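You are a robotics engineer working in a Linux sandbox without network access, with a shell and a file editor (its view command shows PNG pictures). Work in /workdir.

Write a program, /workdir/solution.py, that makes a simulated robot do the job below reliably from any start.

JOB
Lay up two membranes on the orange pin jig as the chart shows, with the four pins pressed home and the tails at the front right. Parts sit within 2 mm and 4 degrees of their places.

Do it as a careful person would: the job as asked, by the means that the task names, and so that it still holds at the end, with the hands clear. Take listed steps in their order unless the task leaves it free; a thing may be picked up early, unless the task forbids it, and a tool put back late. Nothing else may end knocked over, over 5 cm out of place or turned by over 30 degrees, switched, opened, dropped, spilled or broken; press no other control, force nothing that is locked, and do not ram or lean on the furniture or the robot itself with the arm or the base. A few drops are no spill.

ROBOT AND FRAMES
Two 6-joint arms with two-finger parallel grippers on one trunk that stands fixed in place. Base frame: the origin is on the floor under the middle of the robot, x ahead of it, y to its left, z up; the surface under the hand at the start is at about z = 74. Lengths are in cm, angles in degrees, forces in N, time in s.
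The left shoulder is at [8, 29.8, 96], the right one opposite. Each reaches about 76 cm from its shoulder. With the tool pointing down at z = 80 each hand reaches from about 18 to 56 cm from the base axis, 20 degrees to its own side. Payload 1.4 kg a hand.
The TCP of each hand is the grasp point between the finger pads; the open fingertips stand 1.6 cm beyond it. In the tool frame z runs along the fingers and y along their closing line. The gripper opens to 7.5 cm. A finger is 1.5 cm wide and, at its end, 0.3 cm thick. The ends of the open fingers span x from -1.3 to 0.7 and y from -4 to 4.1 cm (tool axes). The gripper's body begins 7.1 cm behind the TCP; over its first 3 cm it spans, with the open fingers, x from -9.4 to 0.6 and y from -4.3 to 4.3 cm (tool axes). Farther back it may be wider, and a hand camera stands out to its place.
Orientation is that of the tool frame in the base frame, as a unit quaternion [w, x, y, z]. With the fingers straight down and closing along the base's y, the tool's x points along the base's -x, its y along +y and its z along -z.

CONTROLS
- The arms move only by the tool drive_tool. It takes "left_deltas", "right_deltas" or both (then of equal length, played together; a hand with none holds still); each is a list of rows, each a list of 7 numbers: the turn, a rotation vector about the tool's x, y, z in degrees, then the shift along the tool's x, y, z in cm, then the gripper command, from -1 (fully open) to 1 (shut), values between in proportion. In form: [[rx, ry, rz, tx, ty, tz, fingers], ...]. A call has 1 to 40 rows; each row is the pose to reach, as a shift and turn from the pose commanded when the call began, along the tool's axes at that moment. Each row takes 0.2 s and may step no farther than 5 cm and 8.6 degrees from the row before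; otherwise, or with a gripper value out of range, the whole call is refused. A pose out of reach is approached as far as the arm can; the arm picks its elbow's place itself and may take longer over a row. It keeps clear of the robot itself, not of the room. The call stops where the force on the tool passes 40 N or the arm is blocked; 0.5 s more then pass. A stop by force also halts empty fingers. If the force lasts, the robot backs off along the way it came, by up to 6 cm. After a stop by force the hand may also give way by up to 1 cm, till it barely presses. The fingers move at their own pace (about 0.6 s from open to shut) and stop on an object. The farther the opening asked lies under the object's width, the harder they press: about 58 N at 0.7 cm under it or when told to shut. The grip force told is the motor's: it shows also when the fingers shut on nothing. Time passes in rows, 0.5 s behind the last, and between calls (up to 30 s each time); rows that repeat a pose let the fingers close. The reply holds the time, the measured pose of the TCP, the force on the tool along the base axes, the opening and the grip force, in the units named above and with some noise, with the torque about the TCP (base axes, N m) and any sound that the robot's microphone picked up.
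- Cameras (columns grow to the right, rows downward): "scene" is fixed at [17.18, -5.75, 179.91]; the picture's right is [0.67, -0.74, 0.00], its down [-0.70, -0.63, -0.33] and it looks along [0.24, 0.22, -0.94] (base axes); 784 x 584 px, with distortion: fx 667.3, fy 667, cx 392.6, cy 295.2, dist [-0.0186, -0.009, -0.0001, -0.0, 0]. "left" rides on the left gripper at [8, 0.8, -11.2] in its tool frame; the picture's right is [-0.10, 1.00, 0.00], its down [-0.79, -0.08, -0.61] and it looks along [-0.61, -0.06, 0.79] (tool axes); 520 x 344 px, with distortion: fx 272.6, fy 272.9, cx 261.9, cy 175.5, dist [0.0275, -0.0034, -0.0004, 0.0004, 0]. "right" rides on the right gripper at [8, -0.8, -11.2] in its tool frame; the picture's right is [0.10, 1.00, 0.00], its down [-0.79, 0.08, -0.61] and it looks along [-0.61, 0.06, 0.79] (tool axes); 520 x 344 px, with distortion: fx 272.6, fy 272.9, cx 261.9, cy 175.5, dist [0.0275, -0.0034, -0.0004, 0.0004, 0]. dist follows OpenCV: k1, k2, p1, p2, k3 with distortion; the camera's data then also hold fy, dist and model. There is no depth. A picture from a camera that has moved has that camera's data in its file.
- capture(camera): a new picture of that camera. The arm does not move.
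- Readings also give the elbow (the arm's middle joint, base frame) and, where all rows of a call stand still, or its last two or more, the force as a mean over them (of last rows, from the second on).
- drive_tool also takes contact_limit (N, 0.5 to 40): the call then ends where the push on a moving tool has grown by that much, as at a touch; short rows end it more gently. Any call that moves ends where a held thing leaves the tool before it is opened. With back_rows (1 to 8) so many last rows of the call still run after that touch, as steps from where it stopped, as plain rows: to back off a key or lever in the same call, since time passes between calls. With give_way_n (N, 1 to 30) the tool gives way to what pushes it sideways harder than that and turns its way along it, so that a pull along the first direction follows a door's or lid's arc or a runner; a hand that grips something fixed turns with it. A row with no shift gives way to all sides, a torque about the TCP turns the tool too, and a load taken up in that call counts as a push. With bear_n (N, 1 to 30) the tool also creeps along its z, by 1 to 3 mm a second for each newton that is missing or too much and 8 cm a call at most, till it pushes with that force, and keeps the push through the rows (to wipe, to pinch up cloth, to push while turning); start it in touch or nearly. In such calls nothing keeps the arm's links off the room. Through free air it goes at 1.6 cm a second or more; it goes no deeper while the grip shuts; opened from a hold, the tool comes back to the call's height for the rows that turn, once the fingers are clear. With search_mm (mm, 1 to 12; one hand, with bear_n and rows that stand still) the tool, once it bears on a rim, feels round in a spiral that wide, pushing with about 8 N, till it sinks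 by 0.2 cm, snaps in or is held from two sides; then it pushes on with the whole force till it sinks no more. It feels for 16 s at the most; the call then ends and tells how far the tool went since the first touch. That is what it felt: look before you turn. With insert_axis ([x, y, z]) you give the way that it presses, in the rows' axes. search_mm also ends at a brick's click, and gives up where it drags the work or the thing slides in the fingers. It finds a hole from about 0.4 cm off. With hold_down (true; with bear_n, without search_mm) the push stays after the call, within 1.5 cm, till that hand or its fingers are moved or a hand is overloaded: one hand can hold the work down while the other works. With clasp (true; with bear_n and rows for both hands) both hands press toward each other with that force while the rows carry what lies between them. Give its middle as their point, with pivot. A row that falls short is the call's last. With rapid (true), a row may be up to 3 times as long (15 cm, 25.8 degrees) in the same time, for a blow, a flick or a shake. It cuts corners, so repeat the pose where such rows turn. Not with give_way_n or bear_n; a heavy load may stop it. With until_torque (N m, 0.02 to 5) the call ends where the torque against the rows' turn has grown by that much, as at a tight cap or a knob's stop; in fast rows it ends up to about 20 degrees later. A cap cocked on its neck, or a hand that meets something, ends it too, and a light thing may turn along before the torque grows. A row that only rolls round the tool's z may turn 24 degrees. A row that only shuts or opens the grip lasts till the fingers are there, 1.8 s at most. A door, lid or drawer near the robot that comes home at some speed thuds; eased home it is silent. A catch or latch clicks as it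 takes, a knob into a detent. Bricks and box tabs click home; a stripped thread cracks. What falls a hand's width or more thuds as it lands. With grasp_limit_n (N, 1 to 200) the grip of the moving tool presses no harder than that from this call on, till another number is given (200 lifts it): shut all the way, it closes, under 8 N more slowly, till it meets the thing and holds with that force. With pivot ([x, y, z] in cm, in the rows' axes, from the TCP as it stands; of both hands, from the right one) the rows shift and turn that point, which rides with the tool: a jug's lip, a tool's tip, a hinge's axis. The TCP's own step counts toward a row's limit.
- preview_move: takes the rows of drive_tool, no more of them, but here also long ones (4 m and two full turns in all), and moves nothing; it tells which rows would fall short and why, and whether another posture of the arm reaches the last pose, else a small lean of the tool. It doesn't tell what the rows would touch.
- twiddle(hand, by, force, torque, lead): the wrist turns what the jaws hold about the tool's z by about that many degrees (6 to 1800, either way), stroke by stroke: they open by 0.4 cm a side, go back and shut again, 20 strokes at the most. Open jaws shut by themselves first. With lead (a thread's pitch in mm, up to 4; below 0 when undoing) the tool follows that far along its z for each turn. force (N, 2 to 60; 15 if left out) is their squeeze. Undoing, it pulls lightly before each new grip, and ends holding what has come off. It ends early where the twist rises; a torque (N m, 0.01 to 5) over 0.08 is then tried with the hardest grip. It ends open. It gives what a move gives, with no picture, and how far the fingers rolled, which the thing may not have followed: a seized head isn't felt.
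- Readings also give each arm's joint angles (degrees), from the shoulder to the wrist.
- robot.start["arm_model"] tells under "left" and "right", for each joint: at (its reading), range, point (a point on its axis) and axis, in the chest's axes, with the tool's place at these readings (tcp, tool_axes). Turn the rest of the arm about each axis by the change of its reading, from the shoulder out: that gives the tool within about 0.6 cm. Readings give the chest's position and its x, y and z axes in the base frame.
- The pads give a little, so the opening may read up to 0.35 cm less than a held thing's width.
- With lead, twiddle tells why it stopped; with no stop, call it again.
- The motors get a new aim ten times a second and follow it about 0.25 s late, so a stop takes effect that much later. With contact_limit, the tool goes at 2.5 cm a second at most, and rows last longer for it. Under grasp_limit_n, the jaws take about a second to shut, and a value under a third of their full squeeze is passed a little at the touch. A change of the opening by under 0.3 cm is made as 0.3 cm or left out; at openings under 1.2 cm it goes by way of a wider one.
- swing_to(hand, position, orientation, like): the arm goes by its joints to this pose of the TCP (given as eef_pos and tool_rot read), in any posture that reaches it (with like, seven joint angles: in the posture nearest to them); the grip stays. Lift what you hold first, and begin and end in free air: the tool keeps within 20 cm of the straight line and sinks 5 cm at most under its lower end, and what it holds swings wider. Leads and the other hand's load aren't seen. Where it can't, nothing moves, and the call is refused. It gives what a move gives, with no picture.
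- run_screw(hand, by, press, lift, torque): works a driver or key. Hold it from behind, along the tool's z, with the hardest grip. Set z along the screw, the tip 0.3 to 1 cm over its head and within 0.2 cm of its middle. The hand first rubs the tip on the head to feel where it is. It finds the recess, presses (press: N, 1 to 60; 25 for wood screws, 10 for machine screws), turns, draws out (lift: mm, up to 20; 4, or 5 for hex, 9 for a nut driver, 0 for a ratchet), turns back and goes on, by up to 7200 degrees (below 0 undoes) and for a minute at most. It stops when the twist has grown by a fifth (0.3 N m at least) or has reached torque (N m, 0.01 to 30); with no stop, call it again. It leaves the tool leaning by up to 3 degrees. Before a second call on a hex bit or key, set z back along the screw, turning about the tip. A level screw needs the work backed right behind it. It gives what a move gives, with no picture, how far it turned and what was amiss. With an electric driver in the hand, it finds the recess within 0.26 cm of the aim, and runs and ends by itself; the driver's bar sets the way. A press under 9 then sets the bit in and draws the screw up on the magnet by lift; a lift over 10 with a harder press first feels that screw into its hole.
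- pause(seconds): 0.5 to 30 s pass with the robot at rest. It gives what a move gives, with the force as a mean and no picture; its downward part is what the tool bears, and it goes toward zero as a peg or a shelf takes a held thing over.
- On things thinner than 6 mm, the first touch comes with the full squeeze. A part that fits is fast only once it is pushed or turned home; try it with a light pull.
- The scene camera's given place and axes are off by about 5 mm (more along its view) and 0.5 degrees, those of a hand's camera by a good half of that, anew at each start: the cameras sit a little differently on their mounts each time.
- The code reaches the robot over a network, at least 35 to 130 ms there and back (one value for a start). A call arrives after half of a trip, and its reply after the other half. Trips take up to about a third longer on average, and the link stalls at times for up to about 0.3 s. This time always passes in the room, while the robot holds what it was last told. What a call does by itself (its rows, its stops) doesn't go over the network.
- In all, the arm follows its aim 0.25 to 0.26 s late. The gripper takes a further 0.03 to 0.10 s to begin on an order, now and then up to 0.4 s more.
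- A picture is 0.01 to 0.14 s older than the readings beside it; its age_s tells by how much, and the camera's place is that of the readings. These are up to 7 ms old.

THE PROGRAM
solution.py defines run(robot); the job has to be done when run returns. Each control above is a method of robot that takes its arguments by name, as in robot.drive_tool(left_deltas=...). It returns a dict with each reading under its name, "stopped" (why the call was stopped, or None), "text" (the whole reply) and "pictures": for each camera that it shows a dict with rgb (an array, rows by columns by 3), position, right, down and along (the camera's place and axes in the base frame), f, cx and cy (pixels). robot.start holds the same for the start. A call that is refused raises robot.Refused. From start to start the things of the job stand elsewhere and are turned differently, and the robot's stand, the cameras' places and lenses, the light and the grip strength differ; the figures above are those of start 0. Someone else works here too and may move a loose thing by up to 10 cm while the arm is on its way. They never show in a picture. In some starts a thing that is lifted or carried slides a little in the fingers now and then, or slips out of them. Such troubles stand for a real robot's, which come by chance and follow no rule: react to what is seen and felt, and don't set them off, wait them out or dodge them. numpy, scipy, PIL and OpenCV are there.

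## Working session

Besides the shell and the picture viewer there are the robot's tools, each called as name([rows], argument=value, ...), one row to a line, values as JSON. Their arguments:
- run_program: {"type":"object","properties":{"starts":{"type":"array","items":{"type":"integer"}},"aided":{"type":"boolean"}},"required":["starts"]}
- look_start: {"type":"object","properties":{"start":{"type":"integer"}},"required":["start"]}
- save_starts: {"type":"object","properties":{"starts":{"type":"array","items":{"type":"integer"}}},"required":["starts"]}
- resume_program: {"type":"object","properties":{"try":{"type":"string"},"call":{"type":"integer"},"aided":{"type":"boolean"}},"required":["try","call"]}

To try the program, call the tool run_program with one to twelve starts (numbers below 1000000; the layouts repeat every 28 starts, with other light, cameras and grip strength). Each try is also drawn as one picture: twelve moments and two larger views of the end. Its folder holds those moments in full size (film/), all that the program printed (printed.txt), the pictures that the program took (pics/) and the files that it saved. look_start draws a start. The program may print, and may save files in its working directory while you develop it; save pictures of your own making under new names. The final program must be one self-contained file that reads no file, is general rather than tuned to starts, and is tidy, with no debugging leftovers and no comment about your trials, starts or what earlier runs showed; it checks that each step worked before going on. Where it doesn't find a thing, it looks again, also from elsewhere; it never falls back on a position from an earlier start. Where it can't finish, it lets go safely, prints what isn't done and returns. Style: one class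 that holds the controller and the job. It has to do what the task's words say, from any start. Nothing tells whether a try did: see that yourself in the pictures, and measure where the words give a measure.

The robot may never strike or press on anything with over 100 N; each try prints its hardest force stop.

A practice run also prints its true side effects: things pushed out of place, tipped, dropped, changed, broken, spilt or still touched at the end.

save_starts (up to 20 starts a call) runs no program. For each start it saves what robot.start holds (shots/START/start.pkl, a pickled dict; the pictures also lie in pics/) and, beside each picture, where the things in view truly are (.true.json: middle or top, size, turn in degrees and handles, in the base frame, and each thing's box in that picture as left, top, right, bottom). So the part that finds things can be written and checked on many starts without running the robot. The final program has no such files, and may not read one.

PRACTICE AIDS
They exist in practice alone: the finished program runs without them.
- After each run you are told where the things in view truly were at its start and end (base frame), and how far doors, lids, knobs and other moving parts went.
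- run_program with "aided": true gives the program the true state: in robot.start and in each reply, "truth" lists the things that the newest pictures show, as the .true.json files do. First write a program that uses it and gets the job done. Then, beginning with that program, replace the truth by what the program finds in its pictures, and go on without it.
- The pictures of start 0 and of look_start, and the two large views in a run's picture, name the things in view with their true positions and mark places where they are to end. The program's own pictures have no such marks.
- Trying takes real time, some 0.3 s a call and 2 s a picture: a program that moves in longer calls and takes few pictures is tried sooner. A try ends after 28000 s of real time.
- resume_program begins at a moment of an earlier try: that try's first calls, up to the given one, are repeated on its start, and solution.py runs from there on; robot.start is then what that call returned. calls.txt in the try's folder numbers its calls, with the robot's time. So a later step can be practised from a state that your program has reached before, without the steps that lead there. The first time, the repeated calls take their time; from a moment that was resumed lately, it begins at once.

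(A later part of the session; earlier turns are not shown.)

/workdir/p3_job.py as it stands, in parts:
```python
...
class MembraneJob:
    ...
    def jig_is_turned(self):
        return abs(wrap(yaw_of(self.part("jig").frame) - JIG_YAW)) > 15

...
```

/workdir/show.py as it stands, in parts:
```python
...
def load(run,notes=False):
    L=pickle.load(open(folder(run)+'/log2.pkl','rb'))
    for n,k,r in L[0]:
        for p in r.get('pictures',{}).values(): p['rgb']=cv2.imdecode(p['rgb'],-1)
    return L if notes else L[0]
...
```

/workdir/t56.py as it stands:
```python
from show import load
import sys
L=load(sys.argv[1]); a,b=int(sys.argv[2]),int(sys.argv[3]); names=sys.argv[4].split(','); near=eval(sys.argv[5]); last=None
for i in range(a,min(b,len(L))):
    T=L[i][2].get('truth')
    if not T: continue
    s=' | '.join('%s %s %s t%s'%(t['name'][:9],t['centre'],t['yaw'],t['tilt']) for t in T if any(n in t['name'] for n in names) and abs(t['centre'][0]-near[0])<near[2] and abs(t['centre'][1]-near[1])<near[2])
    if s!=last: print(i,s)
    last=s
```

run_program(starts=[112,113,114,115,116,117,118,119,120,121,122,137], aided=true)

```text
start 112: the program ran to its end; ended at 423 s after 329 calls; force stops 0; side effects: none; picture: runs/055_start112/film.png
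truly, at the start (base frame, cm): pin jig middle [48.5, 19.0, 74.6], turned -90.0 degrees; clear keypad film middle [38.9, 49.0, 76.0], turned -115.0 degrees; green keypad film middle [47.1, 45.2, 76.0], turned -115.0 degrees; white spacer film middle [56.0, 43.1, 76.0], turned -115.0 degrees; white spacer film middle [39.4, -14.5, 76.0], turned -80.0 degrees; clear keypad film middle [48.6, -14.8, 76.0], turned -80.0 degrees; green keypad film middle [57.5, -13.2, 76.0], turned -80.0 degrees; register pin middle [31.4, 26.9, 75.7], turned -90.0 degrees; register pin middle [31.4, 23.5, 75.7], turned -90.0 degrees; register pin middle [31.4, 20.1, 75.7], turned -90.0 degrees; register pin middle [31.4, 16.7, 75.7], turned -90.0 degrees; pin block middle [31.4, 21.8, 74.6], turned -90.0 degrees; film rest middle [48.3, -12.9, 75.0], turned -80.0 degrees; film rest middle [47.9, 46.9, 75.0], turned -115.0 degrees
truly, at the end (base frame, cm): pin jig middle [45.2, 16.0, 74.6], turned -91.0 degrees; clear keypad film middle [49.4, 15.2, 75.4], turned -91.0 degrees; green keypad film middle [49.5, 15.3, 75.2], turned -91.0 degrees; white spacer film middle [49.4, 17.1, 75.3], turned -91.0 degrees; white spacer film middle [41.1, 17.3, 75.3], turned -91.0 degrees; clear keypad film middle [41.0, 15.3, 75.4], turned -91.0 degrees; green keypad film middle [41.0, 15.4, 75.2], turned -91.0 degrees; register pin middle [50.9, 25.0, 75.7], turned -85.0 degrees; register pin middle [50.6, 9.2, 75.7], turned -113.0 degrees; register pin middle [42.5, 25.2, 75.7], turned -86.0 degrees; register pin middle [42.2, 9.4, 75.7], turned -103.0 degrees; film rest middle [47.9, 46.9, 75.0], turned -115.0 degrees; pin block middle [31.4, 21.8, 74.6], turned -90.0 degrees; digital scale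 tare button middle [56.2, -70.5, 97.9], slid to -0.0 (shut 0.0, open 0.2); digital scale middle [64.8, -65.0, 96.9], turned -90.0 degrees
truly, parts that move: digital scale tare button slides from 0 (shut) to 2 (open) mm: -0 at the start, -0 to -0 on the way, -0 at the end

start 113: the program ran to its end; ended at 478 s after 307 calls; force stops 0; side effects: none; picture: runs/055_start113/film.png
truly, at the start (base frame, cm): pin jig middle [53.5, -1.0, 74.6], turned -90.0 degrees; clear keypad film middle [38.1, 28.1, 76.0], turned -82.0 degrees; green keypad film middle [47.0, 29.4, 76.0], turned -82.0 degrees; white spacer film middle [55.7, 32.5, 76.0], turned -82.0 degrees; white spacer film middle [41.7, -27.5, 76.0], turned -99.0 degrees; clear keypad film middle [50.3, -30.9, 76.0], turned -99.0 degrees; green keypad film middle [59.1, -32.4, 76.0], turned -99.0 degrees; register pin middle [37.2, 6.4, 75.7], turned -95.0 degrees; register pin middle [37.0, 3.0, 75.7], turned -95.0 degrees; register pin middle [36.7, -0.4, 75.7], turned -95.0 degrees; register pin middle [36.4, -3.8, 75.7], turned -95.0 degrees; pin block middle [36.8, 1.3, 74.6], turned -95.0 degrees; film rest middle [50.6, -29.0, 75.0], turned -99.0 degrees; film rest middle [46.8, 31.3, 75.0], turned -82.0 degrees
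truly, at the end (base frame, cm): pin jig middle [54.2, -2.0, 74.6], turned -89.0 degrees; clear keypad film middle [58.4, -2.7, 75.4], turned -90.0 degrees; green keypad film middle [50.1, -2.8, 75.2], turned -89.0 degrees; white spacer film middle [58.4, -0.8, 75.3], turned -90.0 degrees; white spacer film middle [50.0, -0.9, 75.3], turned -89.0 degrees; clear keypad film middle [50.1, -2.8, 75.4], turned -89.0 degrees; green keypad film middle [58.5, -2.7, 75.2], turned -90.0 degrees; register pin middle [59.6, 7.1, 75.7], turned -107.0 degrees; register pin middle [51.2, 7.0, 75.7], turned -109.0 degrees; register pin middle [51.4, -8.8, 75.7], turned -69.0 degrees; register pin middle [59.8, -8.7, 75.7], turned -69.0 degrees; door lever middle [13.9, 67.2, 102.1], turned to -0.0 degrees (shut 0.0, open 40.0); film rest middle [46.8, 31.2, 75.0], turned -82.0 degrees; film rest middle [48.2, -29.0, 75.0], turned -100.0 degrees
truly, parts that move: door lever turns from 0 (shut) to 40 (open) degrees: -0 at the start, -0 to -0 on the way, -0 at the end

start 114: the program ran to its end; ended at 904 s after 625 calls; force stops 0; side effects: none; picture: runs/055_start114/film.png
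truly, at the start (base frame, cm): pin jig middle [52.9, 2.2, 74.6], turned 103.0 degrees; clear keypad film middle [37.5, 29.6, 76.0], turned -83.0 degrees; green keypad film middle [46.4, 30.6, 76.0], turned -83.0 degrees; white spacer film middle [55.2, 33.6, 76.0], turned -83.0 degrees; white spacer film middle [33.4, -27.0, 76.0], turned -83.0 degrees; clear keypad film middle [42.6, -27.8, 76.0], turned -83.0 degrees; green keypad film middle [51.5, -26.7, 76.0], turned -83.0 degrees; register pin middle [32.2, 10.4, 75.7], turned -82.0 degrees; register pin middle [32.7, 7.1, 75.7], turned -82.0 degrees; register pin middle [33.2, 3.7, 75.7], turned -82.0 degrees; register pin middle [36.8, -9.1, 75.5], turned -173.0 degrees; pin block middle [32.9, 5.4, 74.6], turned -82.0 degrees; film rest middle [42.3, -25.9, 75.0], turned -83.0 degrees; film rest middle [46.2, 32.5, 75.0], turned -83.0 degrees
truly, at the end (base frame, cm): pin jig middle [45.8, 4.4, 74.6], turned -91.0 degrees; green keypad film middle [50.0, 3.7, 75.2], turned -91.0 degrees; white spacer film middle [50.1, 5.5, 75.3], turned -91.0 degrees; white spacer film middle [41.6, 5.7, 75.3], turned -91.0 degrees; clear keypad film middle [41.6, 3.8, 75.4], turned -91.0 degrees; green keypad film middle [41.6, 3.9, 75.2], turned -91.0 degrees; register pin middle [51.2, -2.4, 75.7], turned 52.0 degrees; register pin middle [42.7, -2.2, 75.7], turned 21.0 degrees; film rest middle [46.6, 32.1, 75.0], turned -88.0 degrees; film rest middle [42.3, -25.9, 75.0], turned -83.0 degrees
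Stopped: a clear film could not be laid
Not done: clear films to lay: 1

start 115: the program ran to its end; ended at 414 s after 308 calls; force stops 0; side effects: none; picture: runs/055_start115/film.png
truly, at the start (base frame, cm): pin jig middle [43.5, 9.0, 74.6], turned -90.0 degrees; clear keypad film middle [29.4, 36.8, 76.0], turned -89.0 degrees; green keypad film middle [38.4, 36.9, 76.0], turned -89.0 degrees; white spacer film middle [47.4, 39.0, 76.0], turned -89.0 degrees; white spacer film middle [36.1, -18.6, 76.0], turned -103.0 degrees; clear keypad film middle [44.4, -22.5, 76.0], turned -103.0 degrees; green keypad film middle [53.2, -24.6, 76.0], turned -103.0 degrees; register pin middle [29.2, 17.0, 75.7], turned -87.0 degrees; register pin middle [29.3, 13.6, 75.7], turned -87.0 degrees; register pin middle [29.5, 10.2, 75.7], turned -87.0 degrees; register pin middle [29.7, 6.8, 75.7], turned -87.0 degrees; pin block middle [29.4, 11.9, 74.6], turned -87.0 degrees; film rest middle [38.4, 38.8, 75.0], turned -89.0 degrees; film rest middle [44.9, -20.7, 75.0], turned -103.0 degrees
truly, at the end (base frame, cm): pin jig middle [43.5, 9.0, 74.6], turned -90.0 degrees; clear keypad film middle [47.7, 8.2, 75.4], turned -90.0 degrees; green keypad film middle [47.8, 8.2, 75.2], turned -90.0 degrees; white spacer film middle [47.8, 10.2, 75.3], turned -90.0 degrees; white spacer film middle [39.3, 10.1, 75.3], turned -90.0 degrees; clear keypad film middle [39.3, 8.3, 75.4], turned -90.0 degrees; green keypad film middle [39.3, 8.3, 75.2], turned -90.0 degrees; register pin middle [40.6, 18.1, 75.7], turned -61.0 degrees; register pin middle [40.6, 2.3, 75.7], turned -88.0 degrees; register pin middle [49.0, 18.1, 75.7], turned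 -62.0 degrees; register pin middle [49.0, 2.3, 75.7], turned -74.0 degrees; film rest middle [38.4, 38.8, 75.0], turned -89.0 degrees; film rest middle [44.9, -20.7, 75.0], turned -103.0 degrees; pin block middle [29.4, 12.0, 74.6], turned -87.0 degrees; door lever middle [3.9, 77.2, 102.1], turned to -0.0 degrees (shut 0.0, open 40.0)
truly, parts that move: door lever turns from 0 (shut) to 40 (open) degrees: -0 at the start, -0 to -0 on the way, -0 at the end

start 116: the program ran to its end; ended at 407 s after 265 calls; force stops 0; side effects: none; picture: runs/055_start116/film.png
truly, at the start (base frame, cm): pin jig middle [38.5, 19.0, 74.6], turned -90.0 degrees; clear keypad film middle [24.3, 49.3, 76.0], turned -107.0 degrees; green keypad film middle [32.9, 46.7, 76.0], turned -107.0 degrees; white spacer film middle [42.1, 45.9, 76.0], turned -107.0 degrees; white spacer film middle [33.4, -5.7, 76.0], turned -90.0 degrees; clear keypad film middle [42.4, -7.6, 76.0], turned -90.0 degrees; green keypad film middle [51.4, -7.5, 76.0], turned -90.0 degrees; register pin middle [23.8, 12.6, 75.7], turned -87.0 degrees; register pin middle [24.0, 9.2, 75.7], turned -87.0 degrees; register pin middle [24.2, 5.9, 75.7], turned -87.0 degrees; register pin middle [24.4, 2.5, 75.7], turned -87.0 degrees; pin block middle [24.1, 7.5, 74.6], turned -87.0 degrees; film rest middle [42.4, -5.7, 75.0], turned -90.0 degrees; film rest middle [33.5, 48.5, 75.0], turned -107.0 degrees; lay-up chart middle [66.3, 14.9, 87.3], turned -89.0 degrees
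truly, at the end (base frame, cm): pin jig middle [38.5, 19.0, 74.6], turned -90.0 degrees; clear keypad film middle [42.7, 18.3, 75.4], turned -90.0 degrees; green keypad film middle [42.8, 18.3, 75.2], turned -90.0 degrees; white spacer film middle [42.8, 20.1, 75.3], turned -90.0 degrees; white spacer film middle [34.3, 20.1, 75.3], turned -90.0 degrees; clear keypad film middle [34.4, 18.3, 75.4], turned -90.0 degrees; green keypad film middle [34.4, 18.3, 75.2], turned -90.0 degrees; register pin middle [35.6, 12.3, 75.7], turned -43.0 degrees; register pin middle [44.0, 12.3, 75.7], turned -32.0 degrees; register pin middle [35.6, 28.1, 75.7], turned -8.0 degrees; register pin middle [44.0, 28.1, 75.7], turned -19.0 degrees; film rest middle [33.5, 48.5, 75.0], turned -107.0 degrees; digital scale middle [54.8, -65.0, 96.9], turned -90.0 degrees; pin block middle [24.2, 7.6, 74.6], turned -87.0 degrees

start 117: the program ran to its end; ended at 405 s after 325 calls; force stops 0; side effects: none; picture: runs/055_start117/film.png
truly, at the start (base frame, cm): pin jig middle [43.5, 9.0, 74.6], turned -90.0 degrees; clear keypad film middle [30.3, 38.9, 76.0], turned -104.0 degrees; green keypad film middle [39.0, 36.7, 76.0], turned -104.0 degrees; white spacer film middle [48.2, 36.4, 76.0], turned -104.0 degrees; white spacer film middle [41.0, -21.4, 76.0], turned -97.0 degrees; clear keypad film middle [49.7, -24.3, 76.0], turned -97.0 degrees; green keypad film middle [58.7, -25.4, 76.0], turned -97.0 degrees; register pin middle [28.6, 13.2, 75.7], turned -82.0 degrees; register pin middle [29.0, 9.8, 75.7], turned -82.0 degrees; register pin middle [29.5, 6.5, 75.7], turned -82.0 degrees; register pin middle [29.9, 3.1, 75.7], turned -82.0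 degrees; pin block middle [29.3, 8.2, 74.6], turned -82.0 degrees; film rest middle [39.5, 38.6, 75.0], turned -104.0 degrees; film rest middle [50.0, -22.4, 75.0], turned -97.0 degrees; digital scale middle [59.8, -75.0, 96.9], turned -90.0 degrees
truly, at the end (base frame, cm): pin jig middle [43.5, 9.0, 74.6], turned -90.0 degrees; clear keypad film middle [47.8, 8.3, 75.4], turned -90.0 degrees; green keypad film middle [47.7, 8.3, 75.2], turned -90.0 degrees; white spacer film middle [47.8, 10.1, 75.3], turned -90.0 degrees; white spacer film middle [39.4, 10.2, 75.3], turned -90.0 degrees; clear keypad film middle [39.4, 8.3, 75.4], turned -90.0 degrees; green keypad film middle [39.4, 8.3, 75.2], turned -90.0 degrees; register pin middle [40.6, 2.3, 75.7], turned -69.0 degrees; register pin middle [49.1, 18.1, 75.7], turned -57.0 degrees; register pin middle [49.0, 2.3, 75.7], turned -72.0 degrees; register pin middle [40.7, 18.1, 75.7], turned -67.0 degrees; film rest middle [39.5, 38.6, 75.0], turned -104.0 degrees; film rest middle [47.4, -23.5, 75.0], turned -95.0 degrees; pin block middle [29.2, 8.2, 74.6], turned -82.0 degrees

start 118: the program ran to its end; ended at 369 s after 284 calls; force stops 0; side effects: none; picture: runs/055_start118/film.png
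truly, at the start (base frame, cm): pin jig middle [43.5, 14.0, 74.6], turned -90.0 degrees; clear keypad film middle [33.2, 44.3, 76.0], turned -89.0 degrees; green keypad film middle [42.2, 44.5, 76.0], turned -89.0 degrees; white spacer film middle [51.1, 46.5, 76.0], turned -89.0 degrees; white spacer film middle [34.5, -20.9, 76.0], turned -64.0 degrees; clear keypad film middle [43.4, -18.7, 76.0], turned -64.0 degrees; green keypad film middle [51.5, -14.8, 76.0], turned -64.0 degrees; register pin middle [28.5, 17.7, 75.7], turned -98.0 degrees; register pin middle [28.0, 14.3, 75.7], turned -98.0 degrees; register pin middle [27.6, 10.9, 75.7], turned -98.0 degrees; register pin middle [27.1, 7.5, 75.7], turned -98.0 degrees; pin block middle [27.8, 12.6, 74.6], turned -98.0 degrees; film rest middle [42.6, -17.0, 75.0], turned -64.0 degrees; film rest middle [42.2, 46.4, 75.0], turned -89.0 degrees; lay-up chart middle [70.8, 15.6, 87.3], turned -91.0 degrees
truly, at the end (base frame, cm): pin jig middle [43.5, 14.0, 74.6], turned -90.0 degrees; clear keypad film middle [47.7, 13.3, 75.4], turned -90.0 degrees; green keypad film middle [47.7, 13.3, 75.2], turned -90.0 degrees; white spacer film middle [47.7, 15.2, 75.3], turned -90.0 degrees; white spacer film middle [39.4, 15.2, 75.3], turned -90.0 degrees; clear keypad film middle [39.3, 13.3, 75.4], turned -90.0 degrees; green keypad film middle [39.4, 13.3, 75.2], turned -90.0 degrees; register pin middle [49.0, 7.3, 75.7], turned -78.0 degrees; register pin middle [49.0, 23.1, 75.7], turned -55.0 degrees; register pin middle [40.6, 23.1, 75.7], turned -52.0 degrees; register pin middle [40.6, 7.3, 75.7], turned -70.0 degrees; film rest middle [42.2, 46.4, 75.0], turned -89.0 degrees; film rest middle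 [42.6, -17.0, 75.0], turned -64.0 degrees; pin block middle [27.7, 12.6, 74.6], turned -97.0 degrees; door lever middle [3.9, 82.2, 102.1], turned to -0.0 degrees (shut 0.0, open 40.0); digital scale tare button middle [51.2, -75.5, 97.9], slid to -0.0 (shut 0.0, open 0.2)
truly, parts that move: door lever turns from 0 (shut) to 40 (open) degrees: -0 at the start, -0 to -0 on the way, -0 at the end; digital scale tare button slides from 0 (shut) to 2 (open) mm: -0 at the start, -0 to -0 on the way, -0 at the end

start 119: the program ran to its end; ended at 316 s after 250 calls; force stops 0; side effects: none; picture: runs/055_start119/film.png
truly, at the start (base frame, cm): pin jig middle [48.5, 9.0, 74.6], turned -90.0 degrees; clear keypad film middle [34.6, 42.4, 76.0], turned -118.0 degrees; green keypad film middle [42.5, 38.1, 76.0], turned -118.0 degrees; white spacer film middle [51.3, 35.5, 76.0], turned -118.0 degrees; white spacer film middle [36.9, -19.1, 76.0], turned -92.0 degrees; clear keypad film middle [45.8, -21.3, 76.0], turned -92.0 degrees; green keypad film middle [54.8, -21.7, 76.0], turned -92.0 degrees; register pin middle [33.3, 16.1, 75.7], turned -102.0 degrees; register pin middle [32.6, 12.8, 75.7], turned -102.0 degrees; register pin middle [31.9, 9.4, 75.7], turned -102.0 degrees; register pin middle [31.3, 6.1, 75.7], turned -102.0 degrees; pin block middle [32.3, 11.1, 74.6], turned -102.0 degrees; film rest middle [43.4, 39.8, 75.0], turned -118.0 degrees; film rest middle [45.9, -19.4, 75.0], turned -92.0 degrees; lay-up chart middle [72.6, 11.0, 87.3], turned -82.0 degrees
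truly, at the end (base frame, cm): pin jig middle [48.7, 8.8, 74.6], turned -90.0 degrees; clear keypad film middle [53.0, 8.1, 75.4], turned -90.0 degrees; green keypad film middle [52.9, 8.2, 75.2], turned -90.0 degrees; white spacer film middle [53.0, 10.0, 75.3], turned -90.0 degrees; white spacer film middle [44.5, 10.0, 75.3], turned -90.0 degrees; clear keypad film middle [44.5, 8.1, 75.4], turned -90.0 degrees; green keypad film middle [44.6, 8.0, 75.2], turned -90.0 degrees; register pin middle [54.2, 17.9, 75.7], turned -102.0 degrees; register pin middle [54.2, 2.1, 75.7], turned -101.0 degrees; register pin middle [45.8, 17.9, 75.7], turned -112.0 degrees; register pin middle [45.8, 2.1, 75.7], turned -122.0 degrees; film rest middle [43.4, 39.8, 75.0], turned -118.0 degrees; pin block middle [32.3, 11.5, 74.6], turned -102.0 degrees; film rest middle [45.9, -19.4, 75.0], turned -92.0 degrees

start 120: the program ran to its end; ended at 345 s after 284 calls; force stops 0; side effects: none; picture: runs/055_start120/film.png
truly, at the start (base frame, cm): pin jig middle [43.5, -1.0, 74.6], turned -90.0 degrees; clear keypad film middle [34.3, 27.7, 76.0], turned -101.0 degrees; green keypad film middle [43.1, 26.1, 76.0], turned -101.0 degrees; white spacer film middle [52.3, 26.3, 76.0], turned -101.0 degrees; white spacer film middle [28.7, -26.7, 76.0], turned -93.0 degrees; clear keypad film middle [37.6, -29.0, 76.0], turned -93.0 degrees; green keypad film middle [46.6, -29.5, 76.0], turned -93.0 degrees; register pin middle [30.8, 8.0, 75.7], turned -91.0 degrees; register pin middle [30.7, 4.6, 75.7], turned -91.0 degrees; register pin middle [30.7, 1.2, 75.7], turned -91.0 degrees; register pin middle [30.7, -2.2, 75.7], turned -91.0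 degrees; film rest middle [37.7, -27.1, 75.0], turned -93.0 degrees; pin block middle [30.7, 2.9, 74.6], turned -91.0 degrees; film rest middle [43.5, 27.9, 75.0], turned -101.0 degrees; lay-up chart middle [69.9, -0.6, 87.3], turned -88.0 degrees
truly, at the end (base frame, cm): pin jig middle [43.5, -1.0, 74.6], turned -90.0 degrees; clear keypad film middle [47.7, -1.7, 75.4], turned -90.0 degrees; green keypad film middle [47.7, -1.8, 75.2], turned -90.0 degrees; white spacer film middle [47.6, 0.2, 75.3], turned -90.0 degrees; white spacer film middle [39.3, 0.2, 75.3], turned -90.0 degrees; clear keypad film middle [39.3, -1.7, 75.4], turned -90.0 degrees; green keypad film middle [39.3, -1.7, 75.2], turned -90.0 degrees; register pin middle [40.6, 8.1, 75.7], turned -79.0 degrees; register pin middle [49.0, 8.1, 75.7], turned -117.0 degrees; register pin middle [40.6, -7.7, 75.7], turned -98.0 degrees; register pin middle [49.0, -7.7, 75.7], turned -67.0 degrees; film rest middle [37.7, -27.1, 75.0], turned -93.0 degrees; film rest middle [43.5, 27.9, 75.0], turned -101.0 degrees

start 121: the program ran to its end; ended at 380 s after 299 calls; force stops 0; side effects: none; picture: runs/055_start121/film.png
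truly, at the start (base frame, cm): pin jig middle [51.5, 10.2, 74.6], turned -80.0 degrees; clear keypad film middle [38.5, 37.1, 76.0], turned -86.0 degrees; green keypad film middle [47.5, 37.7, 76.0], turned -86.0 degrees; white spacer film middle [56.4, 40.2, 76.0], turned -86.0 degrees; white spacer film middle [39.1, -19.0, 76.0], turned -87.0 degrees; clear keypad film middle [48.1, -20.4, 76.0], turned -87.0 degrees; green keypad film middle [57.1, -19.9, 76.0], turned -87.0 degrees; register pin middle [35.5, 5.4, 75.7], turned -92.0 degrees; register pin middle [35.4, 2.0, 75.7], turned -92.0 degrees; register pin middle [35.3, -1.4, 75.7], turned -92.0 degrees; register pin middle [35.2, -4.8, 75.7], turned -92.0 degrees; pin block middle [35.4, 0.3, 74.6], turned -92.0 degrees; film rest middle [48.0, -18.5, 75.0], turned -87.0 degrees; film rest middle [47.4, 39.6, 75.0], turned -86.0 degrees
truly, at the end (base frame, cm): pin jig middle [51.6, 10.1, 74.6], turned -79.0 degrees; clear keypad film middle [55.9, 10.1, 75.4], turned -79.0 degrees; green keypad film middle [55.9, 10.1, 75.2], turned -79.0 degrees; white spacer film middle [47.2, 10.4, 75.3], turned -79.0 degrees; white spacer film middle [55.5, 12.0, 75.3], turned -79.0 degrees; clear keypad film middle [47.6, 8.6, 75.4], turned -79.0 degrees; green keypad film middle [47.6, 8.6, 75.2], turned -79.0 degrees; register pin middle [55.3, 20.0, 75.7], turned -92.0 degrees; register pin middle [47.1, 18.5, 75.7], turned -108.0 degrees; register pin middle [58.2, 4.5, 75.7], turned -113.0 degrees; register pin middle [50.0, 2.9, 75.7], turned -115.0 degrees; film rest middle [47.4, 39.6, 75.0], turned -86.0 degrees; film rest middle [45.5, -19.1, 75.0], turned -87.0 degrees

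start 122: the program ran to its end; ended at 325 s after 266 calls; force stops 0; side effects: none; picture: runs/055_start122/film.png
truly, at the start (base frame, cm): pin jig middle [43.5, 14.0, 74.6], turned -90.0 degrees; clear keypad film middle [29.0, 45.5, 76.0], turned -103.0 degrees; green keypad film middle [37.8, 43.4, 76.0], turned -103.0 degrees; white spacer film middle [47.0, 43.2, 76.0], turned -103.0 degrees; white spacer film middle [37.0, -12.4, 76.0], turned -124.0 degrees; clear keypad film middle [43.4, -19.0, 76.0], turned -124.0 degrees; green keypad film middle [50.8, -24.1, 76.0], turned -124.0 degrees; register pin middle [30.0, 21.5, 75.7], turned -96.0 degrees; register pin middle [29.6, 18.1, 75.7], turned -96.0 degrees; register pin middle [29.2, 14.7, 75.7], turned -96.0 degrees; register pin middle [28.9, 11.4, 75.7], turned -96.0 degrees; pin block middle [29.4, 16.4, 74.6], turned -96.0 degrees; film rest middle [44.5, -17.5, 75.0], turned -124.0 degrees; film rest middle [38.2, 45.2, 75.0], turned -103.0 degrees; lay-up chart middle [68.7, 18.9, 87.3], turned -95.0 degrees
truly, at the end (base frame, cm): pin jig middle [43.5, 14.0, 74.6], turned -90.0 degrees; clear keypad film middle [47.8, 13.3, 75.4], turned -90.0 degrees; green keypad film middle [47.8, 13.3, 75.2], turned -90.0 degrees; white spacer film middle [47.7, 15.2, 75.3], turned -90.0 degrees; white spacer film middle [39.3, 15.2, 75.3], turned -90.0 degrees; clear keypad film middle [39.4, 13.3, 75.4], turned -90.0 degrees; green keypad film middle [39.3, 13.3, 75.2], turned -90.0 degrees; register pin middle [49.0, 23.1, 75.7], turned -67.0 degrees; register pin middle [49.0, 7.3, 75.7], turned -83.0 degrees; register pin middle [40.6, 23.1, 75.7], turned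 -57.0 degrees; register pin middle [40.6, 7.3, 75.7], turned -76.0 degrees; film rest middle [38.2, 45.2, 75.0], turned -103.0 degrees; pin block middle [29.4, 16.5, 74.6], turned -97.0 degrees; film rest middle [44.5, -17.5, 75.0], turned -124.0 degrees; digital scale middle [59.8, -70.0, 96.9], turned -90.0 degrees

start 137: the program ran to its end; ended at 637 s after 477 calls; force stops 0; side effects: none; picture: runs/055_start137/film.png
truly, at the start (base frame, cm): pin jig middle [47.1, 5.0, 74.6], turned 92.0 degrees; clear keypad film middle [34.7, 33.6, 76.0], turned -89.0 degrees; green keypad film middle [43.7, 33.7, 76.0], turned -89.0 degrees; white spacer film middle [52.7, 35.7, 76.0], turned -89.0 degrees; white spacer film middle [35.6, -22.4, 76.0], turned -82.0 degrees; clear keypad film middle [44.8, -23.0, 76.0], turned -82.0 degrees; green keypad film middle [53.7, -21.7, 76.0], turned -82.0 degrees; register pin middle [34.0, 9.5, 75.5], turned -38.0 degrees; register pin middle [33.2, 0.4, 75.7], turned -86.0 degrees; register pin middle [33.4, -3.0, 75.7], turned -86.0 degrees; register pin middle [33.7, -6.4, 75.7], turned -86.0 degrees; pin block middle [33.3, -1.3, 74.6], turned -86.0 degrees; film rest middle [44.6, -21.1, 75.0], turned -82.0 degrees; film rest middle [43.7, 35.6, 75.0], turned -89.0 degrees
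truly, at the end (base frame, cm): pin jig middle [46.7, 6.0, 74.6], turned -89.0 degrees; clear keypad film middle [50.9, 5.4, 75.4], turned -89.0 degrees; green keypad film middle [50.9, 5.4, 75.2], turned -89.0 degrees; white spacer film middle [50.8, 7.3, 75.3], turned -89.0 degrees; white spacer film middle [42.5, 7.1, 75.3], turned -89.0 degrees; clear keypad film middle [42.5, 5.2, 75.4], turned -89.0 degrees; green keypad film middle [42.5, 5.2, 75.2], turned -89.0 degrees; register pin middle [43.9, -0.8, 75.7], turned 155.0 degrees; register pin middle [52.3, -0.6, 75.7], turned 70.0 degrees; register pin middle [43.6, 15.0, 75.7], turned 108.0 degrees; register pin middle [52.0, 15.2, 75.7], turned 118.0 degrees; film rest middle [43.7, 35.6, 75.0], turned -89.0 degrees; film rest middle [44.6, -21.1, 75.0], turned -82.0 degrees
truly, parts that move: door lever turns from 0 (shut) to 40 (open) degrees: -0 at the start, -0 to -0 on the way, -0 at the end
```

```bash
cd /workdir; python3 chk.py 55; python3 - <<'E'
import json,glob
for n in range(28):
    for f in glob.glob(f'shots/{n}/pics/*scene*.true.json'):
        T=json.load(open(f)); T=T if isinstance(T,list) else T.get('things',T)
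        print(n,[t['yaw'] for t in T if 'jig' in t['name']],end='; ')
E
echo; grep -n "slipped\|empty\|film plan\|slide\|dropped\|laid\|failed\|pull\|ease\|haul\|lift out" runs/055_start114/out.txt | cut -c1-150 | tail -70
```

```text
055_start112 327 cpu 74 pecks 4 plans 6 137:ease-rest 152:ease-jig
055_start113 305 cpu 131 pecks 7 plans 7 151:ease-rest 162:ease-jig 203:slide 203:slide 203:slide
055_start114 622 cpu 165 pecks 13 plans 10 99:empty 140:examine-pin 578:ease-jig Traceback (most recent call last): Not done: clear films to lay: 1
055_start115 306 cpu 98 pecks 5 plans 7 7:oor 8:oor 161:mf
055_start116 263 cpu 117 pecks 5 plans 6 
055_start117 323 cpu 76 pecks 9 plans 7 176:ease-rest
055_start118 282 cpu 70 pecks 5 plans 6 
055_start119 248 cpu 58 pecks 4 plans 6 245:slipped-clear
055_start120 282 cpu 54 pecks 8 plans 6 
055_start121 297 cpu 72 pecks 7 plans 6 155:ease-rest
055_start122 264 cpu 53 pecks 6 plans 6 
055_start137 475 cpu 84 pecks 5 plans 6 48:empty 112:examine-pin
0 [-90.0]; 1 [-90.0]; 2 [103.0]; 3 [-90.0]; 4 [-90.0]; 5 [-90.0]; 6 [-90.0]; 7 [-90.0]; 8 [-90.0]; 9 [-80.0]; 10 [-90.0]; 11 [-90.0]; 12 [-90.0]; 13 [-90.0]; 14 [-90.0]; 15 [-90.0]; 16 [-90.0]; 17 [-90.0]; 18 [-90.0]; 19 [-90.0]; 20 [-76.0]; 21 [-90.0]; 22 [-90.0]; 23 [-90.0]; 24 [-90.0]; 25 [92.0]; 26 [-90.0]; 27 [-90.0]; 
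73:99 empty 0.0
153:222 haul [-12.52   3.14] 170
161:232 pull [-3.39 -0.69  0.  ] 14.2
162:232 haul [-8.62  3.64] 156
171:245 pull [-1.63  5.15  0.  ] 6.3
172:245 haul [-7.84 -2.7 ] 150
180:256 pull [-3.96 -2.22  0.  ] 18.6
181:256 haul [-2.61  0.35] 132
189:266 pull [-2.82 -3.24  0.  ] 18.5
190:266 haul [0.42 3.65] 114
199:280 pull [-3.49  1.04  0.  ] 10.3
200:280 haul [2.9  1.85] 101
208:293 pull [1.18 3.59 0.  ] 17.2
209:293 haul [ 1.03 -1.37] 84
217:302 pull [ 0.1 -4.3  0. ] 19.0
218:302 haul [1.86 3.78] 66
228:317 pull [-1.43  3.22  0.  ] 14.8
229:317 haul [ 3.03 -0.81] 49
237:329 pull [ 2.79 -1.42  0.  ] 12.9
238:329 haul [0.28 2.37] 38
247:344 pull [-2.97  1.99  0.  ] 14.1
248:344 haul [ 2.98 -1.11] 22
256:355 pull [ 3.98 -1.3   0.  ] 19.1
257:355 haul [-1.5   1.73] 5
265:366 pull [-1.52  0.09  0.  ] 2.3
266:366 haul [0.67 0.11] 2
267:366 haul [ 9.85 -2.89] 2
275:377 pull [9.39 1.03 0.  ] 5.6
276:377 haul [ 0.17 -2.23] -3
284:388 pull [ 0.44 -1.63  0.  ] -4.3
285:388 haul [ 0.58 -1.74] -1
293:399 pull [ 0.45 -1.68  0.  ] -0.4
294:399 haul [1.21 0.21] 2
305:423 film plan green right 0 (0, 0.85, 180, 20, 0, False) False 2.1
325:449 laid green fit 0.95 [ 0.09 -0.11 -0.06] 1.97 None 
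326:449 film plan green left 1 (-5, 0.85, 180, -10, 0, False) False 3.1
328:452 film plan green left 1 (-2.5, 0.85, 0, 28, 0, False) False 4.4
330:454 film plan green left 1 (-2.5, 0.85, 180, -10, 0, False) False 3.2
336:463 film plan green left 1 (0, 0.44, 180, -20, 0, True) False 4.5
363:496 laid green fit 0.95 [ 0.09 -0.14 -0.13] 1.50 None 
364:496 film plan white right 0 (5, 0.85, 180, 10, 0, False) True 3.2
385:524 laid white fit 0.96 [ 0.11 -0.13  0.06] inf None 
386:524 film plan white left 1 (0, 0.85, 180, 0, 0, False) False 6.6
388:528 film plan white left 1 (0, 0.85, 180, -10, 0, False) False 4.9
404:549 laid white fit 0.96 [ 0.06 -0.07 -0.01] inf None 
405:549 film plan clear right 0 (8.3, 0.7, 180, 0, 7, False) True 4.7
425:575 laid clear fit 0.76 [ 0.23 -0.29  0.11] 1.69 None 
426:575 film plan clear left 1 (-5, 0.85, 180, -10, 0, False) False 3.1
428:578 ease jig [-3.72  2.15]
429:578 haul [-3.72  2.15] -0
434:586 haul [-5.59 -0.4 ] -5
442:600 pull [-1.47 -1.02  0.  ] 5.0
443:600 haul [-2.69  2.31] -9
451:611 pull [-0.4   3.06  0.  ] -8.4
452:611 haul [-2.87 -1.1 ] 1
460:622 pull [-2.26 -0.27  0.  ] -3.0
461:622 haul [-0.35 -1.02] 2
462:Stopped: a clear film could not be laid
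471:    raise RuntimeError(f"a {kind} film could not be laid")
472:RuntimeError: a clear film could not be laid
```

```bash
cd /workdir && sed -i 's/- JIG_YAW)) > 15/- JIG_YAW)) > 25/' p3_job.py && awk '($1>=399 && $1<=472) || ($1>=494 && $1<=504) || ($1>=523 && $1<=535) || ($1>=548 && $1<=555) || ($1>=574)' runs/055_start114/out.txt | grep -v "holes\|load " | cut -c1-175; python3 t56.py 55_114 0 625 "rest,film" "(45,33,16)" | cut -c1-260 | head -30
```

```text
399 measure left jig fit 1.00 n 118 [1. 1. 1. 0.] tilt 0.3 d [ 0.    0.   -0.14] moved [1.66 0.49 0.  ] -0.4 at [48.92  1.56 75.2 ] -92
399 pull [ 0.45 -1.68  0.  ] -0.4
399 haul [1.21 0.21] 2
399 block plan left [ 0.41 -0.    0.85] 1.9088970741625706
402 measure left block fit 1.00 n 108 [1. 1. 0. 0.] tilt 0.7 d [-0.   -0.   -0.46] moved [-1.05  0.12  0.  ] 0.3 at [50.29  2.56 76.4 ] 177
404 measure left block fit 1.00 n 110 [1. 1. 0. 0.] tilt 0.8 d [-0.    0.    0.18] moved [ 0.09 -0.05  0.  ] 0.2 at [50.2   2.62 76.4 ] 177
406 measure left block fit 0.99 n 121 [0.99 1.   0.   0.  ] tilt 1.0 d [0.   0.   0.02] moved [0.11 0.13 0.  ] 0.1 at [50.09  2.49 76.4 ] 177
408 measure left block fit 0.99 n 126 [0.99 1.   0.   0.  ] tilt 0.1 d [ 0.    0.   -0.02] moved [0.08 0.23 0.  ] -0.3 at [50.    2.27 76.4 ] 177
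410 measure left block fit 1.00 n 126 [1. 1. 0. 0.] tilt 0.0 d [ 0.    0.   -0.04] moved [0.01 0.01 0.  ] -0.1 at [50.    2.27 76.4 ] 177
410 approached 4 -0.11 0.09 [ 0.01 -0.02  0.07] False [-5.1, 4.2, -0.2]
415 measure left jig fit 0.99 n 239 [0.98 1.   0.95 0.  ] tilt 1.5 d [ 0.    0.   -0.06] moved [1.58 1.19 0.  ] 0.4 at [50.06 -0.06 75.2 ] -92
417 measure left jig fit 0.98 n 190 [1.   0.99 0.95 0.  ] tilt 0.1 d [-0.    0.    0.04] moved [-0.04  0.01  0.  ] 0.1 at [50.07 -0.02 75.2 ] -91
423 measure left block fit 1.00 n 111 [1. 1. 0. 0.] tilt 1.2 d [ 0.   0.  -0.2] moved [-0.01  0.1   0.  ] -0.3 at [33.28  3.59 75.2 ] 94
423 film plan green right 0 (0, 0.85, 180, 20, 0, False) False 2.1
426 measure right green fit 1.00 n 130 [1. 1. 1. 0.] tilt 1.6 d [0. 0. 0.] moved [2.88 1.01 0.24] -0.3 at [ 50.75 -24.14  76.29] -87
428 measure right green fit 1.00 n 201 [1. 1. 1. 0.] tilt 1.9 d [0. 0. 0.] moved [0.08 0.22 0.08] -0.2 at [ 50.98 -24.21  76.37] -87
430 measure right green fit 1.00 n 209 [1. 1. 1. 0.] tilt 2.0 d [0. 0. 0.] moved [ 0.07  0.01 -0.04] -0.1 at [ 50.99 -24.28  76.33] -87
432 measure right green fit 1.00 n 210 [1. 1. 1. 0.] tilt 2.0 d [0. 0. 0.] moved [-0.   -0.02  0.04] 0.1 at [ 50.97 -24.29  76.37] -87
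432 approached 3 -0.05 0.05 [ 0.07  0.1  -0.01] False [-1.3, 0.1, 2.5]
438 measure right jig fit 0.98 n 173 [1.  1.  0.5 0. ] tilt 0.2 d [ 0.   -0.   -0.25] moved [-1.34 -0.41  0.  ] -0.1 at [49.7   1.33 75.2 ] -92
440 measure right jig fit 0.99 n 163 [1.  1.  0.8 0. ] tilt 0.2 d [ 0.  0. -0.] moved [-0.14 -0.23  0.  ] 0.3 at [49.48  1.48 75.2 ] -91
442 measure right jig fit 0.99 n 163 [1.   1.   0.67 0.  ] tilt 0.2 d [ 0.   -0.   -0.04] moved [-0.04 -0.01  0.  ] 0.1 at [49.47  1.52 75.2 ] -91
444 measure right jig fit 1.00 n 151 [1. 1. 0. 0.] tilt 0.1 d [0. 0. 0.] moved [0.02 0.01 0.  ] -0.1 at [49.48  1.5  75.2 ] -91
449 measure right jig fit 0.69 n 295 [1.   0.46 0.92 0.  ] tilt 0.2 d [ 0.    0.   -0.27] moved [0.7  0.47 0.  ] -0.1 at [49.93  0.79 75.2 ] -91
449 laid green fit 0.95 [ 0.09 -0.11 -0.06] 1.97 None 
449 film plan green left 1 (-5, 0.85, 180, -10, 0, False) False 3.1
452 measure left green fit 0.56 n 79 [0.44 0.75 0.12 0.  ] tilt 6.4 d [0. 0. 0.] moved [ 1.71  1.14 -1.1 ] 130.3 at [47.   30.49 74.95] 47
452 film plan green left 1 (-2.5, 0.85, 0, 28, 0, False) False 4.4
454 measure left green fit 0.91 n 179 [0.79 1.   0.62 0.  ] tilt 2.6 d [0. 0. 0.] moved [-0.76 -0.48  0.46] -178.9 at [46.89 29.64 75.48] -132
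454 film plan green left 1 (-2.5, 0.85, 180, -10, 0, False) False 3.2
457 measure left green fit 0.93 n 162 [0.76 1.   0.94 0.  ] tilt 2.5 d [0. 0. 0.] moved [ 0.51 -0.38 -0.14] -1.6 at [46.26 29.51 75.36] -133
459 measure left green fit 0.93 n 162 [0.78 1.   0.88 0.  ] tilt 2.6 d [0. 0. 0.] moved [-0.18  0.19 -0.08] 0.1 at [46.52 29.51 75.27] -133
461 measure left green fit 0.93 n 162 [0.78 1.   0.88 0.  ] tilt 2.4 d [0. 0. 0.] moved [-0.01  0.09 -0.25] -0.2 at [46.58 29.45 75.02] -133
463 measure left green fit 0.93 n 162 [0.78 1.   0.88 0.  ] tilt 2.8 d [0. 0. 0.] moved [ 0.22 -0.14 -0.22] -0.0 at [46.31 29.39 74.81] -133
463 approached 3 1.03 0.09 [ 0.04  0.76 -0.19] True [2.3, 2.4, 25.5]
463 film plan green left 1 (0, 0.44, 180, -20, 0, True) False 4.5
466 measure left green fit 0.95 n 212 [0.83 1.   1.   0.  ] tilt 2.6 d [0. 0. 0.] moved [ 0.06 -0.03  0.41] 0.0 at [46.27 29.36 75.22] -133
468 measure left green fit 0.93 n 199 [0.83 1.   0.88 0.  ] tilt 2.2 d [0. 0. 0.] moved [-0.17  0.11 -0.08] 0.1 at [46.46 29.41 75.13] -133
470 measure left green fit 0.97 n 173 [0.94 1.   0.5  0.  ] tilt 2.2 d [0. 0. 0.] moved [0.01 0.15 0.01] -0.2 at [46.57 29.3  75.14] -133
472 measure left green fit 0.98 n 171 [0.94 1.   0.   0.  ] tilt 2.1 d [0. 0. 0.] moved [-0.11 -0.03  0.04] 0.1 at [46.63 29.4  75.18] -133
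496 measure left jig fit 0.73 n 359 [1.   0.   0.88 0.99] tilt 0.1 d [ 0.    0.   -0.74] moved [0.05 0.55 0.  ] -0.3 at [50.11  1.2  75.2 ] -92
496 laid green fit 0.95 [ 0.09 -0.14 -0.13] 1.50 None 
496 film plan white right 0 (5, 0.85, 180, 10, 0, False) True 3.2
499 measure right white fit 1.00 n 214 [1. 1. 1. 0.] tilt 2.5 d [0. 0. 0.] moved [-3.18  2.2   0.21] -2.9 at [ 33.61 -25.83  76.26] -87
501 measure right white fit 1.00 n 231 [1. 1. 1. 0.] tilt 2.4 d [0. 0. 0.] moved [ 0.2  -0.3  -0.28] -0.1 at [ 33.32 -26.04  75.97] -87
503 measure right white fit 1.00 n 205 [1. 1. 1. 0.] tilt 2.4 d [0. 0. 0.] moved [ 0.17 -0.03 -0.02] -0.0 at [ 33.3  -26.2   75.94] -87
524 measure right jig fit 0.93 n 472 [1.   0.   0.79 0.93] tilt 0.8 d [ 0.   0.  -0.3] moved [0.38 0.19 0.  ] -0.2 at [50.03  1.03 75.2 ] -92
524 laid white fit 0.96 [ 0.11 -0.13  0.06] inf None 
524 film plan white left 1 (0, 0.85, 180, 0, 0, False) False 6.6
528 measure left white fit 1.00 n 140 [1. 1. 1. 0.] tilt 1.1 d [0. 0. 0.] moved [-8.49 -3.93  0.58] 41.2 at [56.21 32.13 75.75] -92
528 film plan white left 1 (0, 0.85, 180, -10, 0, False) False 4.9
530 measure left white fit 1.00 n 201 [1. 1. 1. 0.] tilt 1.7 d [0. 0. 0.] moved [ 0.11 -0.97 -0.32] 0.1 at [55.24 32.06 75.45] -92
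532 measure left white fit 1.00 n 201 [1. 1. 1. 0.] tilt 1.7 d [0. 0. 0.] moved [-0.05  0.08 -0.19] 0.1 at [55.31 32.12 75.26] -92
534 measure left white fit 1.00 n 186 [1. 1. 1. 0.] tilt 1.8 d [0. 0. 0.] moved [0.27 0.03 0.02] -0.2 at [55.34 31.84 75.28] -92
534 approached 2 -0.05 0.15 [ 0.37  0.05 -0.24] False [-10.9, -2.4, 3.0]
549 measure left jig fit 0.79 n 420 [1.   0.   0.94 0.71] tilt 0.7 d [ 0.    0.   -0.49] moved [0.27 0.39 0.  ] 0.1 at [50.08  1.04 75.2 ] -92
549 laid white fit 0.96 [ 0.06 -0.07 -0.01] inf None 
549 film plan clear right 0 (8.3, 0.7, 180, 0, 7, False) True 4.7
552 measure right clear fit 0.99 n 223 [0.97 0.99 1.   0.  ] tilt 3.1 d [0. 0. 0.] moved [-2.97  2.73  0.05] -2.9 at [ 42.83 -24.87  76.1 ] -86
554 measure right clear fit 0.96 n 182 [1.   0.94 1.   0.  ] tilt 3.1 d [0. 0. 0.] moved [ 0.15 -0.23 -0.38] -0.1 at [ 42.62 -25.01  75.71] -87
575 measure right jig fit 0.94 n 492 [1.   0.   0.85 0.93] tilt 1.5 d [ 0.    0.   -0.51] moved [ 0.46 -0.09  0.  ] 0.4 at [49.94  0.8  75.2 ] -91
575 laid clear fit 0.76 [ 0.23 -0.29  0.11] 1.69 None 
575 film plan clear left 1 (-5, 0.85, 180, -10, 0, False) False 3.1
578 measure left clear fit 1.00 n 125 [1. 1. 1. 0.] tilt 1.7 d [0. 0. 0.] moved [ 0.62 -5.43 -1.52] -0.4 at [31.89 32.08 73.76] -92
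578 ease jig [-3.72  2.15]
578 haul [-3.72  2.15] -0
578 stroke jig right [11.27 10.13  0.69] [-4.96  1.9 ] 6.7
582 measure right jig fit 0.86 n 239 [1.   0.   0.6  0.87] tilt 2.3 d [-0.  0.  2.] moved [-1.56 -0.3   0.  ] 0.3 at [49.68  2.37 75.2 ] -91
584 measure right jig fit 0.84 n 276 [0.97 0.   0.6  0.83] tilt 2.7 d [-0.    0.   -1.28] moved [-0.62  0.95  0.  ] 0.3 at [50.65  2.97 75.2 ] -91
586 measure right jig fit 0.84 n 241 [1.   0.   0.4  0.84] tilt 0.3 d [0.   0.   0.05] moved [-0.39  1.16  0.  ] 4.2 at [51.81  3.35 75.2 ] -87
586 haul [-5.59 -0.4 ] -5
586 stroke jig left [-11.27  10.13   0.69] [-4.89 -2.07] 3.4
593 measure left jig fit 0.88 n 226 [1.   0.   0.79 0.85] tilt 1.0 d [0.   0.   0.27] moved [ 1.35 -1.42  0.  ] -0.8 at [50.47  1.92 75.2 ] -87
595 measure left jig fit 0.90 n 261 [1.   0.   0.8  0.89] tilt 0.2 d [0. 0. 0.] moved [ 0.23 -0.09  0.  ] -0.2 at [50.39  1.69 75.2 ] -88
597 measure left jig fit 0.93 n 268 [1.   0.   0.88 0.91] tilt 0.1 d [ 0.  0. -0.] moved [ 0.03 -0.01  0.  ] 0.1 at [50.38  1.66 75.2 ] -88
597 approached 2 -0.02 0.10 [ 0.29 -0.31 -0.09] False [-0.4, 0.8, 1.6]
598   force [7.5, 1.8, 2.0]
600 measure left jig fit 0.91 n 317 [1.   0.   0.87 0.89] tilt 0.6 d [ 0.    0.   -0.08] moved [ 0.96 -1.51  0.  ] 5.0 at [48.91  0.64 75.2 ] -83
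600 pull [-1.47 -1.02  0.  ] 5.0
600 haul [-2.69  2.31] -9
600 stroke jig right [14.9 -6.5  0.9] [-3.48  6.42] 1.2
604 measure right jig fit 0.99 n 440 [1.   0.   1.   0.99] tilt 0.4 d [ 0.    0.   -0.86] moved [-0.02  0.66  0.  ] -1.6 at [49.56  0.74 75.2 ] -84
606 measure right jig fit 0.96 n 324 [1.   0.   1.   0.95] tilt 0.2 d [ 0.  0. -0.] moved [-0.21 -0.08  0.  ] 0.2 at [49.46  0.94 75.2 ] -84
608 measure right jig fit 0.95 n 251 [1.   0.   1.   0.94] tilt 0.1 d [-0.    0.    0.02] moved [-0.05  0.03  0.  ] 0.0 at [49.49  0.98 75.2 ] -84
608 approached 2 0.03 0.09 [-0.03 -0.1   0.09] False [0.0, 0.9, 2.1]
609   force [0.7, -3.5, 3.6]
611 measure right jig fit 0.96 n 376 [1.   0.   1.   0.94] tilt 0.2 d [-0.    0.   -0.03] moved [-3.09 -0.08  0.  ] -8.4 at [49.09  4.05 75.2 ] -92
611 pull [-0.4   3.06  0.  ] -8.4
611 haul [-2.87 -1.1 ] 1
611 stroke jig left [-0.57 10.13  0.69] [-5.08 -1.57] 5.0
615 measure left jig fit 0.95 n 106 [1.   0.   0.   0.92] tilt 0.3 d [ 0.    0.   -0.12] moved [-0.36 -0.11  0.  ] 1.6 at [48.99  4.41 75.2 ] -91
617 measure left jig fit 0.94 n 167 [1.   0.   0.   0.92] tilt 0.2 d [0.   0.   0.06] moved [-0.   -0.13  0.  ] 0.3 at [48.86  4.41 75.2 ] -91
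619 measure left jig fit 0.83 n 174 [0.88 0.   0.   0.82] tilt 0.2 d [ 0.    0.   -0.04] moved [ 0.17 -0.03  0.  ] -0.0 at [48.82  4.24 75.2 ] -91
619 approached 2 0.00 0.05 [ 0.45 -0.34  0.29] False [1.4, -1.3, 1.4]
620   force [10.2, -1.7, 0.7]
622 measure left jig fit 0.92 n 173 [1.   0.   0.   0.89] tilt 0.6 d [ 0.    0.   -0.13] moved [ 0.29 -2.26  0.  ] -3.0 at [46.57  3.97 75.2 ] -94
622 pull [-2.26 -0.27  0.  ] -3.0
622 haul [-0.35 -1.02] 2
Stopped: a clear film could not be laid
Traceback (most recent call last):
  File "solution.py", line 1878, in run
    step()
    ~~~~^^
  File "solution.py", line 1861, in work
    self.lay_film(kind)
    ~~~~~~~~~~~~~^^^^^^
  File "solution.py", line 1826, in lay_film
    raise RuntimeError(f"a {kind} film could not be laid")
RuntimeError: a clear film could not be laid
Not done: clear films to lay: 1
cpu 165
0 clear key [37.5, 29.6, 76.0] -83.0 t0 | green key [46.4, 30.6, 76.0] -83.0 t0 | white spa [55.2, 33.6, 76.0] -83.0 t0 | film rest [46.2, 32.5, 75.0] -83.0 t0
254 clear key [37.5, 29.6, 76.0] -83.0 t0 | green key [44.8, 29.4, 76.0] -115.0 t7 | white spa [55.2, 33.6, 76.0] -83.0 t0 | film rest [46.2, 32.5, 75.0] -83.0 t0
255 clear key [37.5, 29.6, 76.0] -83.0 t0 | green key [45.8, 28.2, 76.0] -128.0 t1 | white spa [55.2, 33.6, 76.0] -83.0 t0 | film rest [46.2, 32.5, 75.0] -83.0 t0
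264 clear key [37.3, 29.6, 76.0] -85.0 t0 | green key [45.8, 28.2, 76.0] -128.0 t1 | white spa [55.2, 33.6, 76.0] -83.0 t0 | film rest [46.2, 32.5, 75.0] -83.0 t0
461 clear key [37.3, 29.5, 76.0] -85.0 t0 | green key [45.8, 28.2, 76.0] -128.0 t1 | white spa [55.2, 33.6, 76.0] -83.0 t0 | film rest [46.2, 32.5, 75.0] -83.0 t0
462 clear key [37.3, 29.5, 76.0] -85.0 t0 | green key [45.8, 28.2, 76.0] -128.0 t1 | white spa [55.1, 33.6, 76.0] -83.0 t0 | film rest [46.2, 32.5, 75.0] -83.0 t0
464 clear key [37.2, 29.5, 76.0] -85.0 t0 | green key [45.8, 28.2, 76.0] -128.0 t1 | white spa [55.1, 33.6, 76.0] -83.0 t0 | film rest [46.2, 32.5, 75.0] -83.0 t0
473 clear key [37.3, 29.6, 76.0] -85.0 t0 | green key [45.8, 28.2, 76.0] -128.0 t1 | white spa [55.2, 33.6, 76.0] -83.0 t0 | film rest [46.3, 32.5, 75.0] -83.0 t0
475 clear key [37.3, 29.6, 76.0] -86.0 t0 | green key [45.8, 28.2, 76.0] -128.0 t1 | white spa [55.2, 33.6, 76.0] -83.0 t0 | film rest [46.3, 32.5, 75.0] -83.0 t0
476 clear key [37.3, 29.8, 76.0] -90.0 t0 | green key [45.3, 28.1, 76.0] -126.0 t1 | white spa [55.5, 32.5, 76.0] -88.0 t0 | film rest [46.6, 32.1, 75.0] -88.0 t0
478 clear key [37.7, 29.9, 76.3] -88.0 t5 | green key [46.0, 28.2, 76.8] -126.0 t3 | white spa [55.5, 32.5, 76.0] -88.0 t0 | film rest [46.6, 32.1, 75.0] -88.0 t0
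479 clear key [33.9, 30.0, 75.2] -90.0 t22 | green key [46.3, 28.2, 79.7] -126.0 t4 | white spa [55.5, 32.5, 76.0] -88.0 t0 | film rest [46.6, 32.1, 75.0] -88.0 t0
480 clear key [33.1, 30.1, 74.3] -88.0 t6 | white spa [55.5, 32.5, 76.0] -88.0 t0 | film rest [46.6, 32.1, 75.0] -88.0 t0
535 clear key [33.1, 30.1, 74.3] -88.0 t6 | white spa [55.4, 32.5, 76.0] -87.0 t0 | film rest [46.6, 32.1, 75.0] -88.0 t0
537 clear key [33.1, 30.1, 74.3] -88.0 t6 | white spa [55.5, 32.5, 77.7] -87.0 t0 | film rest [46.6, 32.1, 75.0] -88.0 t0
538 clear key [33.1, 30.1, 74.3] -88.0 t6 | white spa [55.4, 32.5, 80.4] -87.0 t0 | film rest [46.6, 32.1, 75.0] -88.0 t0
539 clear key [33.1, 30.1, 74.3] -88.0 t6 | film rest [46.6, 32.1, 75.0] -88.0 t0
```

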